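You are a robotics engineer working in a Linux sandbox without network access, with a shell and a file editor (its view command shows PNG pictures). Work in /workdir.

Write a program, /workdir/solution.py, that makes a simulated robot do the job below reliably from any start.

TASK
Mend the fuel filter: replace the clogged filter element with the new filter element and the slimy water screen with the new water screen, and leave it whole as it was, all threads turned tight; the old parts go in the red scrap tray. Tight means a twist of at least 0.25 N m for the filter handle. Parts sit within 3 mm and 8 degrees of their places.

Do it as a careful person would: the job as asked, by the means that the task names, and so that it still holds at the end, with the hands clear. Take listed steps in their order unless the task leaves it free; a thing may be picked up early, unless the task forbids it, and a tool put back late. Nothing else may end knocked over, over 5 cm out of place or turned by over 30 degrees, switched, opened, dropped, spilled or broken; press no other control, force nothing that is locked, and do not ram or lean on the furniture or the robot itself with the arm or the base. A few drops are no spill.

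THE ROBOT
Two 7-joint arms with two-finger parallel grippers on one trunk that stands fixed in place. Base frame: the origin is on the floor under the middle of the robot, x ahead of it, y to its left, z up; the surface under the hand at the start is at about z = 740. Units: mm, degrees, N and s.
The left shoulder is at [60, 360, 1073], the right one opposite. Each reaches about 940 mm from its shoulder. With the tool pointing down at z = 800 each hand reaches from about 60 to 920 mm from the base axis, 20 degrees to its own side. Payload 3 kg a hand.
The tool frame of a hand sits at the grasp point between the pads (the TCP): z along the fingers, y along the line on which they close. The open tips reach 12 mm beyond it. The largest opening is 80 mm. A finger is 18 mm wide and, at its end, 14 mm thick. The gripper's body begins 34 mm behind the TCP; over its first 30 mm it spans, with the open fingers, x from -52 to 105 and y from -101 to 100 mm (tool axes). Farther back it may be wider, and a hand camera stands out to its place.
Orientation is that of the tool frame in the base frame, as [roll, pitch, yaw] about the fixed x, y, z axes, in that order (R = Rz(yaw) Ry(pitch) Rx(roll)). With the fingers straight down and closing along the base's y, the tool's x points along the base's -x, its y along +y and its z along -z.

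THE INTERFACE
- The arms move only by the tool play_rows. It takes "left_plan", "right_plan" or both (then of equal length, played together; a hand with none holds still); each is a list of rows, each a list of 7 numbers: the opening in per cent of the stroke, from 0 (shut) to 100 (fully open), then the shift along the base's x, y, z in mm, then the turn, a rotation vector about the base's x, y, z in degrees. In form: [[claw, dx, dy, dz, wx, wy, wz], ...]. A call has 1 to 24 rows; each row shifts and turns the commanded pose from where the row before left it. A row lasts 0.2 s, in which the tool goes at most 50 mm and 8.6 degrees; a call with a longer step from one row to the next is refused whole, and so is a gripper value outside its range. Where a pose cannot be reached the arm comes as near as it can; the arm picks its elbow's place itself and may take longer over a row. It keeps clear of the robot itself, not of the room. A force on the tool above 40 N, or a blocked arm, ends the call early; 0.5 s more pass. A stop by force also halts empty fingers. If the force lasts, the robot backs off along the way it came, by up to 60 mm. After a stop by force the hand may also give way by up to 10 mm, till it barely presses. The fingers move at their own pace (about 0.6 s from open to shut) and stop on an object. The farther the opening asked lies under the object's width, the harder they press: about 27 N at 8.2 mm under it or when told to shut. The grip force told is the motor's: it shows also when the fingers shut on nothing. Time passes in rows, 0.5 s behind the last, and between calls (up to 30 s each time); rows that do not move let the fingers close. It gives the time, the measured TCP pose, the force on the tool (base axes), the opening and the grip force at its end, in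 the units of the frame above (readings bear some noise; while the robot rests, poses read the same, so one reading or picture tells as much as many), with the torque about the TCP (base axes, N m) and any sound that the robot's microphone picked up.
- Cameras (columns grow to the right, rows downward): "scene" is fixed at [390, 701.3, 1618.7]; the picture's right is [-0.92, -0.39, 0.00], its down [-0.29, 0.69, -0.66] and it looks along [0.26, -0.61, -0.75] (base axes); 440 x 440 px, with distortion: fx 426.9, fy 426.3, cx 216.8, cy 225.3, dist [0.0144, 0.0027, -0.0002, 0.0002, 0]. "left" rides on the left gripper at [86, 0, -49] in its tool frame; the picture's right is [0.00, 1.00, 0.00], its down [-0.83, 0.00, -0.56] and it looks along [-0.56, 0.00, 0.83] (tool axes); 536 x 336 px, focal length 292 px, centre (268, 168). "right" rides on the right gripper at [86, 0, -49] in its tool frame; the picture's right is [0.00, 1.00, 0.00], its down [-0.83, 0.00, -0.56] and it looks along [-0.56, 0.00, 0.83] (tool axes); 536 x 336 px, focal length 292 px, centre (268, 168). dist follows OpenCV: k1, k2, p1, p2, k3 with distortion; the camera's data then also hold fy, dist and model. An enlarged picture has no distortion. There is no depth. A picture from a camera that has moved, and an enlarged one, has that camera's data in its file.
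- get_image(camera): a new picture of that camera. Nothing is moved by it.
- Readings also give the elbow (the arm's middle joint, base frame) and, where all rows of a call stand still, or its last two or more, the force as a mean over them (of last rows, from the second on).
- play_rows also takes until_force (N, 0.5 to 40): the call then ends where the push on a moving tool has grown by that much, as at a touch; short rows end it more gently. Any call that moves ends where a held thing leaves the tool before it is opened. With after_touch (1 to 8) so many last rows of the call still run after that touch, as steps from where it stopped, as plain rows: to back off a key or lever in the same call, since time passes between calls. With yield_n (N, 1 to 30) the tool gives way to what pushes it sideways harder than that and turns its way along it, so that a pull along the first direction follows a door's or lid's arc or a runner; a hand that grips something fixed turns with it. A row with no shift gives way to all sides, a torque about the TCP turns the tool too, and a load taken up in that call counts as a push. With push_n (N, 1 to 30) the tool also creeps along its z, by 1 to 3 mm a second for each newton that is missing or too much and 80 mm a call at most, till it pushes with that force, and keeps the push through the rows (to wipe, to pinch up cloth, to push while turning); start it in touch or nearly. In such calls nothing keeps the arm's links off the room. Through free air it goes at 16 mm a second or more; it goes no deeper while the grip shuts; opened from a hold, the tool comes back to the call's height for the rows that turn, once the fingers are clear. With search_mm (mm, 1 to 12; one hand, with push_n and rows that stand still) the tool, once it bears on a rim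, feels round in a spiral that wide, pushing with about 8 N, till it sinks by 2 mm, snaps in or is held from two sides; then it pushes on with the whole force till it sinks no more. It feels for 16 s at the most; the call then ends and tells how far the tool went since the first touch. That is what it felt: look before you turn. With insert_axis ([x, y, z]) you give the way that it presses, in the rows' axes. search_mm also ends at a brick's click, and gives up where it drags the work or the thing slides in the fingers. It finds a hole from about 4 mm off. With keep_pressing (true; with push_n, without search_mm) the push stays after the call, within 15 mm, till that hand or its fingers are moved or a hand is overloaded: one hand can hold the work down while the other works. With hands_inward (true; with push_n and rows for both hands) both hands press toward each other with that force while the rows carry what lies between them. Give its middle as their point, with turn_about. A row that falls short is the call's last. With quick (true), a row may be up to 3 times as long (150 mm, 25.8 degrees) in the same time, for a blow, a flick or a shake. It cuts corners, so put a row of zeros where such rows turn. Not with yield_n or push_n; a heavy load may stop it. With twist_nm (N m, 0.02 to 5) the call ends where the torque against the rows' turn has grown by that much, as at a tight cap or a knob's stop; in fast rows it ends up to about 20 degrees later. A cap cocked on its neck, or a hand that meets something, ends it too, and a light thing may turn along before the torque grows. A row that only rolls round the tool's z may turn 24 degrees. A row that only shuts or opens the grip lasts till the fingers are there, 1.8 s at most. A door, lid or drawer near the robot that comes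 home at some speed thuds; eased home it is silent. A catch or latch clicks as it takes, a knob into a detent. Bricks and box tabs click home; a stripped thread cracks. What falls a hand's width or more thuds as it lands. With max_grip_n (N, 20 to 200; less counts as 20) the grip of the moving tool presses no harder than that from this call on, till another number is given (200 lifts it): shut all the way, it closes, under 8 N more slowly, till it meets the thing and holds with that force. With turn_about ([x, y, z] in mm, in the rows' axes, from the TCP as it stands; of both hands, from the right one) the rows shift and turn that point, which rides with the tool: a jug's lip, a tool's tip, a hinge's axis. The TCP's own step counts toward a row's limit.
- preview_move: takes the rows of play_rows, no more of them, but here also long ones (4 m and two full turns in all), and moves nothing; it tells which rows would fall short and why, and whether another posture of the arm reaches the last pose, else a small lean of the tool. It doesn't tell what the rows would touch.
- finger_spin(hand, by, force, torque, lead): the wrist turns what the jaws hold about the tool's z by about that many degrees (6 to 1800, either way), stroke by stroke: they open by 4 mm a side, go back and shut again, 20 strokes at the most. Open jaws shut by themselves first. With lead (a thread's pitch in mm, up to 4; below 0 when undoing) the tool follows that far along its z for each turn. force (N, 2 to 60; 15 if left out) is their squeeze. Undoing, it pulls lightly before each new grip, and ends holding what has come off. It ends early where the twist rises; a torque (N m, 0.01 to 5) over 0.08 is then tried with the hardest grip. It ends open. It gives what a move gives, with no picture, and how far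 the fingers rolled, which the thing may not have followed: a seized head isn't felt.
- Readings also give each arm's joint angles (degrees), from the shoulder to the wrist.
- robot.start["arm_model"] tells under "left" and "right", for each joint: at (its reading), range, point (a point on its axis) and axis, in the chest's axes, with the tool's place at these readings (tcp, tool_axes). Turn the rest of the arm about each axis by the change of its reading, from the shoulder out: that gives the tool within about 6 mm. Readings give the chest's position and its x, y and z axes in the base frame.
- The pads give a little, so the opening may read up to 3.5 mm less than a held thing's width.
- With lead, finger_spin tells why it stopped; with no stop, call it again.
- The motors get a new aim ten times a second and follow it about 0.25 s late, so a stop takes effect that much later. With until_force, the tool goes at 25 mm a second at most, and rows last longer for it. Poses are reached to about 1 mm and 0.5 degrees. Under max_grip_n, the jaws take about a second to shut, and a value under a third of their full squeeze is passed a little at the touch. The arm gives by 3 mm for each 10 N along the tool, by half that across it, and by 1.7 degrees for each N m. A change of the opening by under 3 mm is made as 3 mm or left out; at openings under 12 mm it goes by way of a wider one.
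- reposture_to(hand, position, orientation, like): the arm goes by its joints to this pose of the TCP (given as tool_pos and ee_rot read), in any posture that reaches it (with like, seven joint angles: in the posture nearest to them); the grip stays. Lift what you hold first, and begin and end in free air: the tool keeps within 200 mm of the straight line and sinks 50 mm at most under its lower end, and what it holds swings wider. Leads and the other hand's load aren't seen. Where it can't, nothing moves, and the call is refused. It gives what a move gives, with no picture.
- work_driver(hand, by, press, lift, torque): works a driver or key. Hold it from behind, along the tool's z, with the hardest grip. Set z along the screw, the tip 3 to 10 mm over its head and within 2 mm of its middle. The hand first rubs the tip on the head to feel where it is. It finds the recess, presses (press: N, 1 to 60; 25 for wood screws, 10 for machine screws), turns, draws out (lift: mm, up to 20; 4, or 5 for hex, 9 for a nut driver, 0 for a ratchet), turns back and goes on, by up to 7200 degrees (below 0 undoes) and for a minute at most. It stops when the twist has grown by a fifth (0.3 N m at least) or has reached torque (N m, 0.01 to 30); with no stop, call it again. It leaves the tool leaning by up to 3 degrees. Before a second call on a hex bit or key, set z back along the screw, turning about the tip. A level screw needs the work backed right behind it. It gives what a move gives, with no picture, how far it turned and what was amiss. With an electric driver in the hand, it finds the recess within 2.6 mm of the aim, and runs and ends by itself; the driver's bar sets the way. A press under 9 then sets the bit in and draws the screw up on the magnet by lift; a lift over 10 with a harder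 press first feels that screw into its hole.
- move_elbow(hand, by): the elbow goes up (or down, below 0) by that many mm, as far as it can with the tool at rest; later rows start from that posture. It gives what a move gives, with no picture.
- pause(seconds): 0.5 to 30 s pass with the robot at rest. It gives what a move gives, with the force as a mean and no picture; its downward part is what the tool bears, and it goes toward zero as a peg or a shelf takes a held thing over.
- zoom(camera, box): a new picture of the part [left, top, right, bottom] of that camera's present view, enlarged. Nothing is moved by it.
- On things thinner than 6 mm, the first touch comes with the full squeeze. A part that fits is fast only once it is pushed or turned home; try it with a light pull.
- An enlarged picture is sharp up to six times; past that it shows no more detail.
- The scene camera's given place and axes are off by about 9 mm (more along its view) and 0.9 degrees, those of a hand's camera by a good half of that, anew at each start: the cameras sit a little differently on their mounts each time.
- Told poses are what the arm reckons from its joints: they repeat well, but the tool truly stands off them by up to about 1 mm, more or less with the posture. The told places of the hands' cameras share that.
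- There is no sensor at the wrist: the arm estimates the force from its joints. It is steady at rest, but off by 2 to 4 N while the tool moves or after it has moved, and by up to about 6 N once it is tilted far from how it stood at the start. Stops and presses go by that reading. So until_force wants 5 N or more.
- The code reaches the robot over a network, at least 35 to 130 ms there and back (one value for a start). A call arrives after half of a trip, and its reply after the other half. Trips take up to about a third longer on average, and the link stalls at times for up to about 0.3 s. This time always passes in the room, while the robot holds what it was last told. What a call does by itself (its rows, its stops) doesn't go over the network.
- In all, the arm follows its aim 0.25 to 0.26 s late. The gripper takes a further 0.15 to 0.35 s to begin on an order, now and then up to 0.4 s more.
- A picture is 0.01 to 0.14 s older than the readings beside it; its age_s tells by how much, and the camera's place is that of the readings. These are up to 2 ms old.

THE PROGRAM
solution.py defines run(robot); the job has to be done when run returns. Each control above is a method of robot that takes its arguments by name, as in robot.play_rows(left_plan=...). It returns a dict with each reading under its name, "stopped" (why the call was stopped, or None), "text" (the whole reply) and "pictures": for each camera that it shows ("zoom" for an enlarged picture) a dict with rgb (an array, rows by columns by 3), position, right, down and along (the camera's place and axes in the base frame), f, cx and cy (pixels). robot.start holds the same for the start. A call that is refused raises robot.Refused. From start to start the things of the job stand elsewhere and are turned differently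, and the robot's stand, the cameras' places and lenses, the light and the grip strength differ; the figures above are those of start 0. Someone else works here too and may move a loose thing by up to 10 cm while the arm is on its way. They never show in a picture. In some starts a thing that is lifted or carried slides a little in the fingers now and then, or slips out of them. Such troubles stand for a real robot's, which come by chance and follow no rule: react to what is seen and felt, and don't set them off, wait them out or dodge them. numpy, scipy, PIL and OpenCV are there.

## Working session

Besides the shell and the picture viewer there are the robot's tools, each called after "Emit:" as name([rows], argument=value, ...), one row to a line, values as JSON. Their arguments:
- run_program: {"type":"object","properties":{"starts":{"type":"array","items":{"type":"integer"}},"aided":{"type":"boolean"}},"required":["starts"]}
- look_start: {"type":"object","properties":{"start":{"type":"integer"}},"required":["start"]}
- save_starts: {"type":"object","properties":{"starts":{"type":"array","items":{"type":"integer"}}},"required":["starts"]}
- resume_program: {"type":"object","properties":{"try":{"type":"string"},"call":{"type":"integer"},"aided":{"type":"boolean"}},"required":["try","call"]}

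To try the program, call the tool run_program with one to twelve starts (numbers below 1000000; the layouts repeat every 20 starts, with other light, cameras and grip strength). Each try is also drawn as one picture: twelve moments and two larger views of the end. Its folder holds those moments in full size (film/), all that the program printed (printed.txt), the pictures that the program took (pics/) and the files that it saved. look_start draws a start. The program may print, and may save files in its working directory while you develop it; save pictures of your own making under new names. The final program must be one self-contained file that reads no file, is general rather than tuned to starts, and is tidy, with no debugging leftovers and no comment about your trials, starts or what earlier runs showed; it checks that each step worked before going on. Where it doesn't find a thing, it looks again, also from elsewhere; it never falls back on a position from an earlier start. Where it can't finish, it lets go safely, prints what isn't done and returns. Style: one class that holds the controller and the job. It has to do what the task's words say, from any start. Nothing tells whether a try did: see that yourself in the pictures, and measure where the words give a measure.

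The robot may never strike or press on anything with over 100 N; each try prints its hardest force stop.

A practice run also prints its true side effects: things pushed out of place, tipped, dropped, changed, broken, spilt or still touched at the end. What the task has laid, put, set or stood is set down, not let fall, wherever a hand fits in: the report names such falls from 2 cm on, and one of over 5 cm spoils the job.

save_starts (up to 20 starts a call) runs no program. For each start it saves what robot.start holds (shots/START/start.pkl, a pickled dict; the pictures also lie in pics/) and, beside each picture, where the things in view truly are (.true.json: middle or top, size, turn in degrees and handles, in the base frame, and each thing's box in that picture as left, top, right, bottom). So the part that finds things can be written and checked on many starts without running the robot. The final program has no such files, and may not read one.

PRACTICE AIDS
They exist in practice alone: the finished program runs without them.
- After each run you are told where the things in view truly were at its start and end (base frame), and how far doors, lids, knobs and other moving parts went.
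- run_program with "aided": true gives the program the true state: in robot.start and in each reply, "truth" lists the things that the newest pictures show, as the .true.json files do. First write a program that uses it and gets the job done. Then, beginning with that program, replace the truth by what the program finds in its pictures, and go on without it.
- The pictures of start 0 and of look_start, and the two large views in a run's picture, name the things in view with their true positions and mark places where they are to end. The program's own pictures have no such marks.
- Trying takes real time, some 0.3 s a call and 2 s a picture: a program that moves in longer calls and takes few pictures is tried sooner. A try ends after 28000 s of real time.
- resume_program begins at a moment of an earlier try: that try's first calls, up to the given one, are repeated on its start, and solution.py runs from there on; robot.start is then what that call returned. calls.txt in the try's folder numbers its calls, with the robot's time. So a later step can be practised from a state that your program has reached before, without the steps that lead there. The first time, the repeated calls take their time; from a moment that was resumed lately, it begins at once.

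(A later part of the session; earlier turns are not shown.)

Emit:
run_program(starts=[146,147,148,149,150,151,152,153,154,157,160,161], aided=false)

```text
start 146: the program ran to its end; ended at 866 s after 491 calls; force stops 0; side effects: none; picture: runs/042_start146/film.png
truly, at the start (base frame, mm): new water screen middle [779.0, -92.0, 752.0], turned -156.0 degrees; new filter element middle [585.0, -184.0, 768.0], turned -110.0 degrees; spring plate middle [640.0, -40.0, 871.0], turned -90.0 degrees; filter cover middle [640.0, -40.0, 841.0], turned -90.0 degrees; filter handle middle [640.0, -40.0, 915.0], turned -90.0 degrees; clogged filter element middle [640.0, -40.0, 834.0], turned -90.0 degrees; slimy water screen middle [640.0, -40.0, 794.0], turned -90.0 degrees; red scrap tray top [627.0, 237.0, 744.0], turned -63.0 degrees; scrap tray middle [627.0, 237.0, 757.0], turned -63.0 degrees; leaflet middle [847.0, 275.0, 873.0], turned -90.0 degrees
truly, at the end (base frame, mm): new water screen middle [641.0, -39.0, 794.0], turned -174.0 degrees; new filter element middle [640.0, -39.0, 834.0], turned -117.0 degrees; spring plate middle [641.0, -40.0, 871.0], turned -90.0 degrees; filter cover middle [640.0, -40.0, 841.0], turned -90.0 degrees; filter handle middle [640.0, -40.0, 915.0], turned 69.0 degrees; clogged filter element middle [630.0, 179.0, 772.0], turned -90.0 degrees; slimy water screen middle [628.0, 270.0, 756.0], turned 54.0 degrees; red scrap tray top [627.0, 237.0, 744.0], turned -63.0 degrees
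Mishap: the right hand fell short.
The filter is mended, and the old parts are scrapped.

start 147: the program ran to its end; ended at 682 s after 424 calls; force stops 0; side effects: none; picture: runs/042_start147/film.png
truly, at the start (base frame, mm): new water screen middle [652.0, -261.0, 752.0], turned -8.0 degrees; new filter element middle [557.0, -209.0, 768.0], turned 67.0 degrees; spring plate middle [640.0, -90.0, 871.0], turned -90.0 degrees; filter cover middle [640.0, -90.0, 841.0], turned -90.0 degrees; filter handle middle [640.0, -90.0, 915.0], turned -90.0 degrees; clogged filter element middle [640.0, -90.0, 834.0], turned -90.0 degrees; slimy water screen middle [640.0, -90.0, 794.0], turned -90.0 degrees; red scrap tray top [597.0, 114.0, 744.0], turned -62.0 degrees; leaflet middle [890.0, 184.0, 873.0], turned -106.0 degrees
truly, at the end (base frame, mm): new water screen middle [640.0, -89.0, 794.0], turned 8.0 degrees; new filter element middle [640.0, -90.0, 834.0], turned 70.0 degrees; spring plate middle [639.0, -89.0, 871.0], turned -90.0 degrees; filter cover middle [640.0, -89.0, 841.0], turned -90.0 degrees; filter handle middle [640.0, -90.0, 915.0], turned -95.0 degrees; clogged filter element middle [568.0, 162.0, 772.0], turned -90.0 degrees; slimy water screen middle [604.0, 88.0, 756.0], turned -65.0 degrees; red scrap tray top [597.0, 114.0, 744.0], turned -62.0 degrees
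The filter is mended, and the old parts are scrapped.

start 148: the program ran to its end; ended at 738 s after 446 calls; force stops 0; side effects: none; picture: runs/042_start148/film.png
truly, at the start (base frame, mm): new water screen middle [417.0, -205.0, 752.0], turned 70.0 degrees; new filter element middle [770.0, 20.0, 768.0], turned -27.0 degrees; spring plate middle [640.0, 10.0, 871.0], turned -90.0 degrees; filter cover middle [640.0, 10.0, 841.0], turned -90.0 degrees; filter handle middle [640.0, 10.0, 915.0], turned -90.0 degrees; clogged filter element middle [640.0, 10.0, 834.0], turned -90.0 degrees; slimy water screen middle [640.0, 10.0, 794.0], turned -90.0 degrees; red scrap tray top [576.0, 295.0, 744.0], turned -101.0 degrees; scrap tray middle [576.0, 295.0, 757.0], turned -101.0 degrees
truly, at the end (base frame, mm): new water screen middle [641.0, 10.0, 794.0], turned 71.0 degrees; new filter element middle [640.0, 11.0, 834.0], turned -32.0 degrees; spring plate middle [639.0, 10.0, 871.0], turned -106.0 degrees; filter cover middle [640.0, 10.0, 841.0], turned -90.0 degrees; filter handle middle [640.0, 10.0, 915.0], turned 61.0 degrees; clogged filter element middle [566.0, 243.0, 772.0], turned -93.0 degrees; slimy water screen middle [577.0, 325.0, 756.0], turned -136.0 degrees; red scrap tray top [576.0, 295.0, 744.0], turned -101.0 degrees; scrap tray middle [576.0, 295.0, 757.0], turned -101.0 degrees
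Mishap: the fingers missed the spring plate.
The filter is mended, and the old parts are scrapped.

start 149: the program ran to its end; ended at 733 s after 442 calls; force stops 0; side effects: none; picture: runs/042_start149/film.png
truly, at the start (base frame, mm): new water screen middle [666.0, -2.0, 752.0], turned 110.0 degrees; new filter element middle [854.0, -196.0, 768.0], turned 60.0 degrees; spring plate middle [740.0, -90.0, 871.0], turned -90.0 degrees; filter cover middle [740.0, -90.0, 841.0], turned -90.0 degrees; filter handle middle [740.0, -90.0, 915.0], turned -90.0 degrees; clogged filter element middle [740.0, -90.0, 834.0], turned -90.0 degrees; slimy water screen middle [740.0, -90.0, 794.0], turned -90.0 degrees; red scrap tray top [742.0, 189.0, 744.0], turned -63.0 degrees
truly, at the end (base frame, mm): new water screen middle [741.0, -89.0, 794.0], turned 115.0 degrees; new filter element middle [740.0, -89.0, 834.0], turned 56.0 degrees; spring plate middle [741.0, -89.0, 871.0], turned -89.0 degrees; filter cover middle [741.0, -89.0, 841.0], turned -85.0 degrees; filter handle middle [740.0, -90.0, 915.0], turned 57.0 degrees; clogged filter element middle [765.0, 143.0, 772.0], turned -88.0 degrees; slimy water screen middle [727.0, 216.0, 756.0], turned -94.0 degrees; red scrap tray top [742.0, 189.0, 744.0], turned -63.0 degrees
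The filter is mended, and the old parts are scrapped.

start 150: the program ran to its end; ended at 752 s after 459 calls; force stops 0; side effects: none; picture: runs/042_start150/film.png
truly, at the start (base frame, mm): new water screen middle [649.0, -284.0, 752.0], turned -165.0 degrees; new filter element middle [782.0, -118.0, 768.0], turned 19.0 degrees; spring plate middle [690.0, -40.0, 871.0], turned -90.0 degrees; filter cover middle [690.0, -40.0, 841.0], turned -90.0 degrees; filter handle middle [690.0, -40.0, 915.0], turned -90.0 degrees; clogged filter element middle [690.0, -40.0, 834.0], turned -90.0 degrees; slimy water screen middle [690.0, -40.0, 794.0], turned -90.0 degrees; red scrap tray top [719.0, 203.0, 744.0], turned -97.0 degrees; scrap tray middle [719.0, 203.0, 757.0], turned -97.0 degrees; leaflet middle [930.0, 268.0, 873.0], turned -89.0 degrees
truly, at the end (base frame, mm): new water screen middle [691.0, -40.0, 794.0], turned -170.0 degrees; new filter element middle [691.0, -39.0, 834.0], turned 15.0 degrees; spring plate middle [691.0, -40.0, 871.0], turned -91.0 degrees; filter cover middle [690.0, -40.0, 841.0], turned -89.0 degrees; filter handle middle [690.0, -40.0, 915.0], turned 61.0 degrees; clogged filter element middle [713.0, 150.0, 772.0], turned -91.0 degrees; slimy water screen middle [721.0, 231.0, 756.0], turned -137.0 degrees; red scrap tray top [719.0, 203.0, 744.0], turned -97.0 degrees
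Mishap: the filter handle is not where it was expected.
The filter is mended, and the old parts are scrapped.

start 151: the program ran to its end; ended at 760 s after 466 calls; force stops 0; side effects: none; picture: runs/042_start151/film.png
truly, at the start (base frame, mm): new water screen middle [766.0, -210.0, 752.0], turned -79.0 degrees; new filter element middle [878.0, -211.0, 768.0], turned -121.0 degrees; spring plate middle [690.0, -40.0, 871.0], turned -90.0 degrees; filter cover middle [690.0, -40.0, 841.0], turned -90.0 degrees; filter handle middle [690.0, -40.0, 915.0], turned -90.0 degrees; clogged filter element middle [690.0, -40.0, 834.0], turned -90.0 degrees; slimy water screen middle [690.0, -40.0, 794.0], turned -90.0 degrees; red scrap tray top [653.0, 257.0, 744.0], turned -70.0 degrees
truly, at the end (base frame, mm): new water screen middle [691.0, -40.0, 794.0], turned -78.0 degrees; new filter element middle [690.0, -39.0, 834.0], turned -118.0 degrees; spring plate middle [690.0, -39.0, 871.0], turned -89.0 degrees; filter cover middle [690.0, -40.0, 841.0], turned -90.0 degrees; filter handle middle [690.0, -40.0, 915.0], turned 73.0 degrees; clogged filter element middle [671.0, 208.0, 772.0], turned -90.0 degrees; slimy water screen middle [643.0, 285.0, 756.0], turned -106.0 degrees; red scrap tray top [653.0, 257.0, 744.0], turned -70.0 degrees
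The filter is mended, and the old parts are scrapped.

start 152: the program ran to its end; ended at 737 s after 449 calls; force stops 0; side effects: none; picture: runs/042_start152/film.png
truly, at the start (base frame, mm): new water screen middle [534.0, -139.0, 752.0], turned 157.0 degrees; new filter element middle [605.0, -265.0, 768.0], turned -144.0 degrees; spring plate middle [640.0, 10.0, 871.0], turned -90.0 degrees; filter cover middle [640.0, 10.0, 841.0], turned -90.0 degrees; filter handle middle [640.0, 10.0, 915.0], turned -90.0 degrees; clogged filter element middle [640.0, 10.0, 834.0], turned -90.0 degrees; slimy water screen middle [640.0, 10.0, 794.0], turned -90.0 degrees; red scrap tray top [585.0, 297.0, 744.0], turned -112.0 degrees
truly, at the end (base frame, mm): new water screen middle [639.0, 10.0, 794.0], turned 160.0 degrees; new filter element middle [640.0, 11.0, 834.0], turned -143.0 degrees; spring plate middle [641.0, 10.0, 871.0], turned -92.0 degrees; filter cover middle [640.0, 10.0, 841.0], turned -91.0 degrees; filter handle middle [640.0, 10.0, 915.0], turned -122.0 degrees; clogged filter element middle [562.0, 247.0, 772.0], turned -91.0 degrees; slimy water screen middle [594.0, 324.0, 756.0], turned -116.0 degrees; red scrap tray top [585.0, 297.0, 744.0], turned -112.0 degrees; scrap tray middle [585.0, 297.0, 757.0], turned -112.0 degrees
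The filter is mended, and the old parts are scrapped.

start 153: the program ran to its end; ended at 732 s after 444 calls; force stops 0; side effects: none; picture: runs/042_start153/film.png
truly, at the start (base frame, mm): new water screen middle [776.0, -3.0, 752.0], turned -88.0 degrees; new filter element middle [611.0, -112.0, 768.0], turned -166.0 degrees; spring plate middle [640.0, 60.0, 871.0], turned -90.0 degrees; filter cover middle [640.0, 60.0, 841.0], turned -90.0 degrees; filter handle middle [640.0, 60.0, 915.0], turned -90.0 degrees; clogged filter element middle [640.0, 60.0, 834.0], turned -90.0 degrees; slimy water screen middle [640.0, 60.0, 794.0], turned -90.0 degrees; red scrap tray top [630.0, 326.0, 744.0], turned -128.0 degrees; scrap tray middle [630.0, 326.0, 757.0], turned -128.0 degrees
truly, at the end (base frame, mm): new water screen middle [641.0, 60.0, 794.0], turned -98.0 degrees; new filter element middle [640.0, 61.0, 834.0], turned -166.0 degrees; spring plate middle [639.0, 60.0, 871.0], turned -91.0 degrees; filter cover middle [640.0, 60.0, 841.0], turned -89.0 degrees; filter handle middle [640.0, 60.0, 915.0], turned 59.0 degrees; clogged filter element middle [596.0, 283.0, 772.0], turned -90.0 degrees; slimy water screen middle [644.0, 348.0, 756.0], turned -109.0 degrees; red scrap tray top [630.0, 326.0, 744.0], turned -128.0 degrees
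The filter is mended, and the old parts are scrapped.

start 154: the program ran to its end; ended at 814 s after 465 calls; force stops 0; side effects: none; picture: runs/042_start154/film.png
truly, at the start (base frame, mm): new water screen middle [757.0, -93.0, 752.0], turned -127.0 degrees; new filter element middle [564.0, -37.0, 768.0], turned -22.0 degrees; spring plate middle [790.0, 60.0, 871.0], turned -90.0 degrees; filter cover middle [790.0, 60.0, 841.0], turned -90.0 degrees; filter handle middle [790.0, 60.0, 915.0], turned -90.0 degrees; clogged filter element middle [790.0, 60.0, 834.0], turned -90.0 degrees; slimy water screen middle [790.0, 60.0, 794.0], turned -90.0 degrees; red scrap tray top [719.0, 343.0, 744.0], turned -67.0 degrees
truly, at the end (base frame, mm): new water screen middle [791.0, 60.0, 794.0], turned -130.0 degrees; new filter element middle [790.0, 60.0, 834.0], turned -30.0 degrees; spring plate middle [790.0, 60.0, 871.0], turned -91.0 degrees; filter cover middle [790.0, 60.0, 841.0], turned -92.0 degrees; filter handle middle [790.0, 60.0, 915.0], turned 56.0 degrees; clogged filter element middle [741.0, 292.0, 772.0], turned -92.0 degrees; slimy water screen middle [708.0, 368.0, 756.0], turned -113.0 degrees; red scrap tray top [719.0, 343.0, 744.0], turned -67.0 degrees
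Mishap: the filter cover is not in the fingers.
The filter is mended, and the old parts are scrapped.

start 157: the program ran to its end; ended at 864 s after 505 calls; force stops 0; side effects: none; picture: runs/042_start157/film.png
truly, at the start (base frame, mm): new water screen middle [818.0, -210.0, 752.0], turned 150.0 degrees; new filter element middle [745.0, -343.0, 768.0], turned 26.0 degrees; spring plate middle [790.0, -40.0, 871.0], turned -90.0 degrees; filter cover middle [790.0, -40.0, 841.0], turned -90.0 degrees; filter handle middle [790.0, -40.0, 915.0], turned -90.0 degrees; clogged filter element middle [790.0, -40.0, 834.0], turned -90.0 degrees; slimy water screen middle [790.0, -40.0, 794.0], turned -90.0 degrees; red scrap tray top [802.0, 210.0, 744.0], turned -53.0 degrees
truly, at the end (base frame, mm): new water screen middle [790.0, -39.0, 794.0], turned 164.0 degrees; new filter element middle [791.0, -40.0, 834.0], turned 33.0 degrees; spring plate middle [789.0, -40.0, 871.0], turned -90.0 degrees; filter cover middle [790.0, -40.0, 841.0], turned -89.0 degrees; filter handle middle [790.0, -40.0, 915.0], turned -3.0 degrees; clogged filter element middle [835.0, 167.0, 772.0], turned -90.0 degrees; slimy water screen middle [785.0, 231.0, 756.0], turned -90.0 degrees; red scrap tray top [802.0, 210.0, 744.0], turned -53.0 degrees
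Mishap: the new water screen is not where it was expected.
The filter is mended, and the old parts are scrapped.

start 160: the program ran to its end; ended at 793 s after 478 calls; force stops 0; side effects: none; picture: runs/042_start160/film.png
truly, at the start (base frame, mm): new water screen middle [546.0, -2.0, 752.0], turned 167.0 degrees; new filter element middle [927.0, -230.0, 768.0], turned 175.0 degrees; spring plate middle [740.0, 10.0, 871.0], turned -90.0 degrees; filter cover middle [740.0, 10.0, 841.0], turned -90.0 degrees; filter handle middle [740.0, 10.0, 915.0], turned -90.0 degrees; clogged filter element middle [740.0, 10.0, 834.0], turned -90.0 degrees; slimy water screen middle [740.0, 10.0, 794.0], turned -90.0 degrees; red scrap tray top [646.0, 285.0, 744.0], turned -57.0 degrees
truly, at the end (base frame, mm): new water screen middle [740.0, 10.0, 794.0], turned 170.0 degrees; new filter element middle [740.0, 11.0, 834.0], turned 175.0 degrees; spring plate middle [740.0, 11.0, 871.0], turned -91.0 degrees; filter cover middle [741.0, 10.0, 841.0], turned -90.0 degrees; filter handle middle [740.0, 10.0, 915.0], turned 61.0 degrees; clogged filter element middle [674.0, 239.0, 772.0], turned -89.0 degrees; slimy water screen middle [629.0, 306.0, 756.0], turned -98.0 degrees; red scrap tray top [646.0, 285.0, 744.0], turned -57.0 degrees
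Mishap: the spring plate is not in the fingers.
The filter is mended, and the old parts are scrapped.

start 161: the program ran to its end; ended at 864 s after 493 calls; force stops 0; side effects: none; picture: runs/042_start161/film.png
truly, at the start (base frame, mm): new water screen middle [776.0, -162.0, 752.0], turned 116.0 degrees; new filter element middle [563.0, -84.0, 768.0], turned 113.0 degrees; spring plate middle [740.0, 10.0, 871.0], turned -90.0 degrees; filter cover middle [740.0, 10.0, 841.0], turned -90.0 degrees; filter handle middle [740.0, 10.0, 915.0], turned -90.0 degrees; clogged filter element middle [740.0, 10.0, 834.0], turned -90.0 degrees; slimy water screen middle [740.0, 10.0, 794.0], turned -90.0 degrees; red scrap tray top [737.0, 263.0, 744.0], turned -85.0 degrees
truly, at the end (base frame, mm): new water screen middle [740.0, 10.0, 794.0], turned 115.0 degrees; new filter element middle [740.0, 10.0, 834.0], turned 109.0 degrees; spring plate middle [740.0, 9.0, 871.0], turned -90.0 degrees; filter cover middle [740.0, 10.0, 841.0], turned -88.0 degrees; filter handle middle [740.0, 10.0, 915.0], turned 63.0 degrees; clogged filter element middle [740.0, 215.0, 772.0], turned -91.0 degrees; slimy water screen middle [734.0, 295.0, 756.0], turned -145.0 degrees; red scrap tray top [737.0, 263.0, 744.0], turned -85.0 degrees
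The filter is mended, and the old parts are scrapped.
```

View /workdir/runs/042_start146/film.png

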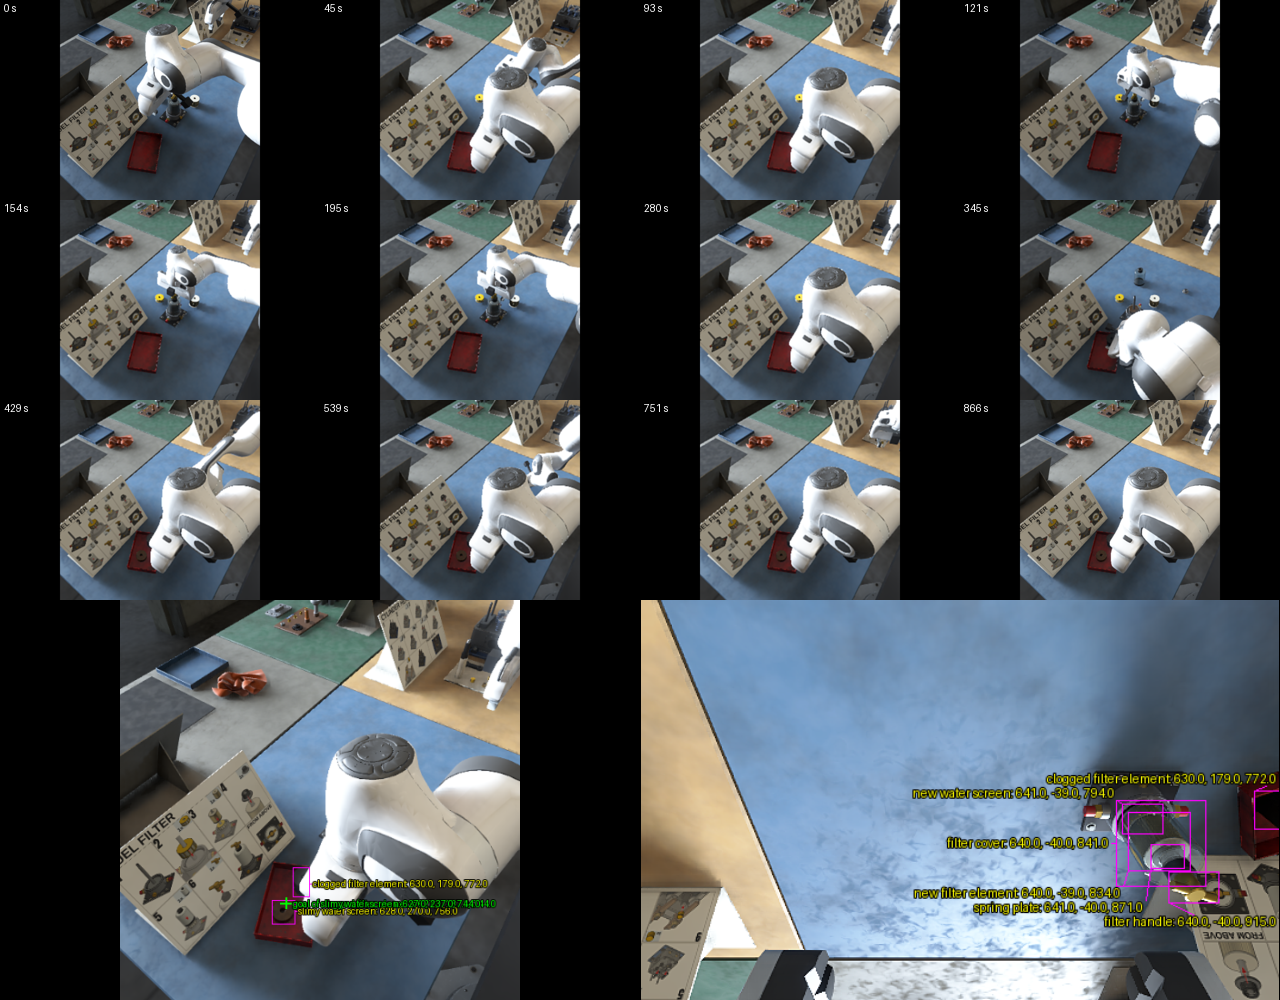

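```bash
cd /workdir && cmp solution.py runs/042_start161/solution.py && cmp solution.py runs/037_start114/solution.py && echo "same file in both batches"; cat runs/037_*/printed.txt runs/042_*/printed.txt | sort | uniq -c | sort -rn; grep -n -i "truth\|pickle\|open(\|debug\|trial" solution.py
```

```text
same file in both batches
     24 The filter is mended, and the old parts are scrapped.
      2 Mishap: the spring plate is not in the fingers.
      2 Mishap: the filter cover is not in the fingers.
      1 Mishap: the right hand fell short.
      1 Mishap: the new water screen is not where it was expected.
      1 Mishap: the new filter element is not where it was expected.
      1 Mishap: the new filter element is not in the fingers.
      1 Mishap: the new filter element has moved.
      1 Mishap: the fingers missed the spring plate.
      1 Mishap: the fingers met something on their way to the slimy water screen.
      1 Mishap: the filter handle is not where it was expected.
```

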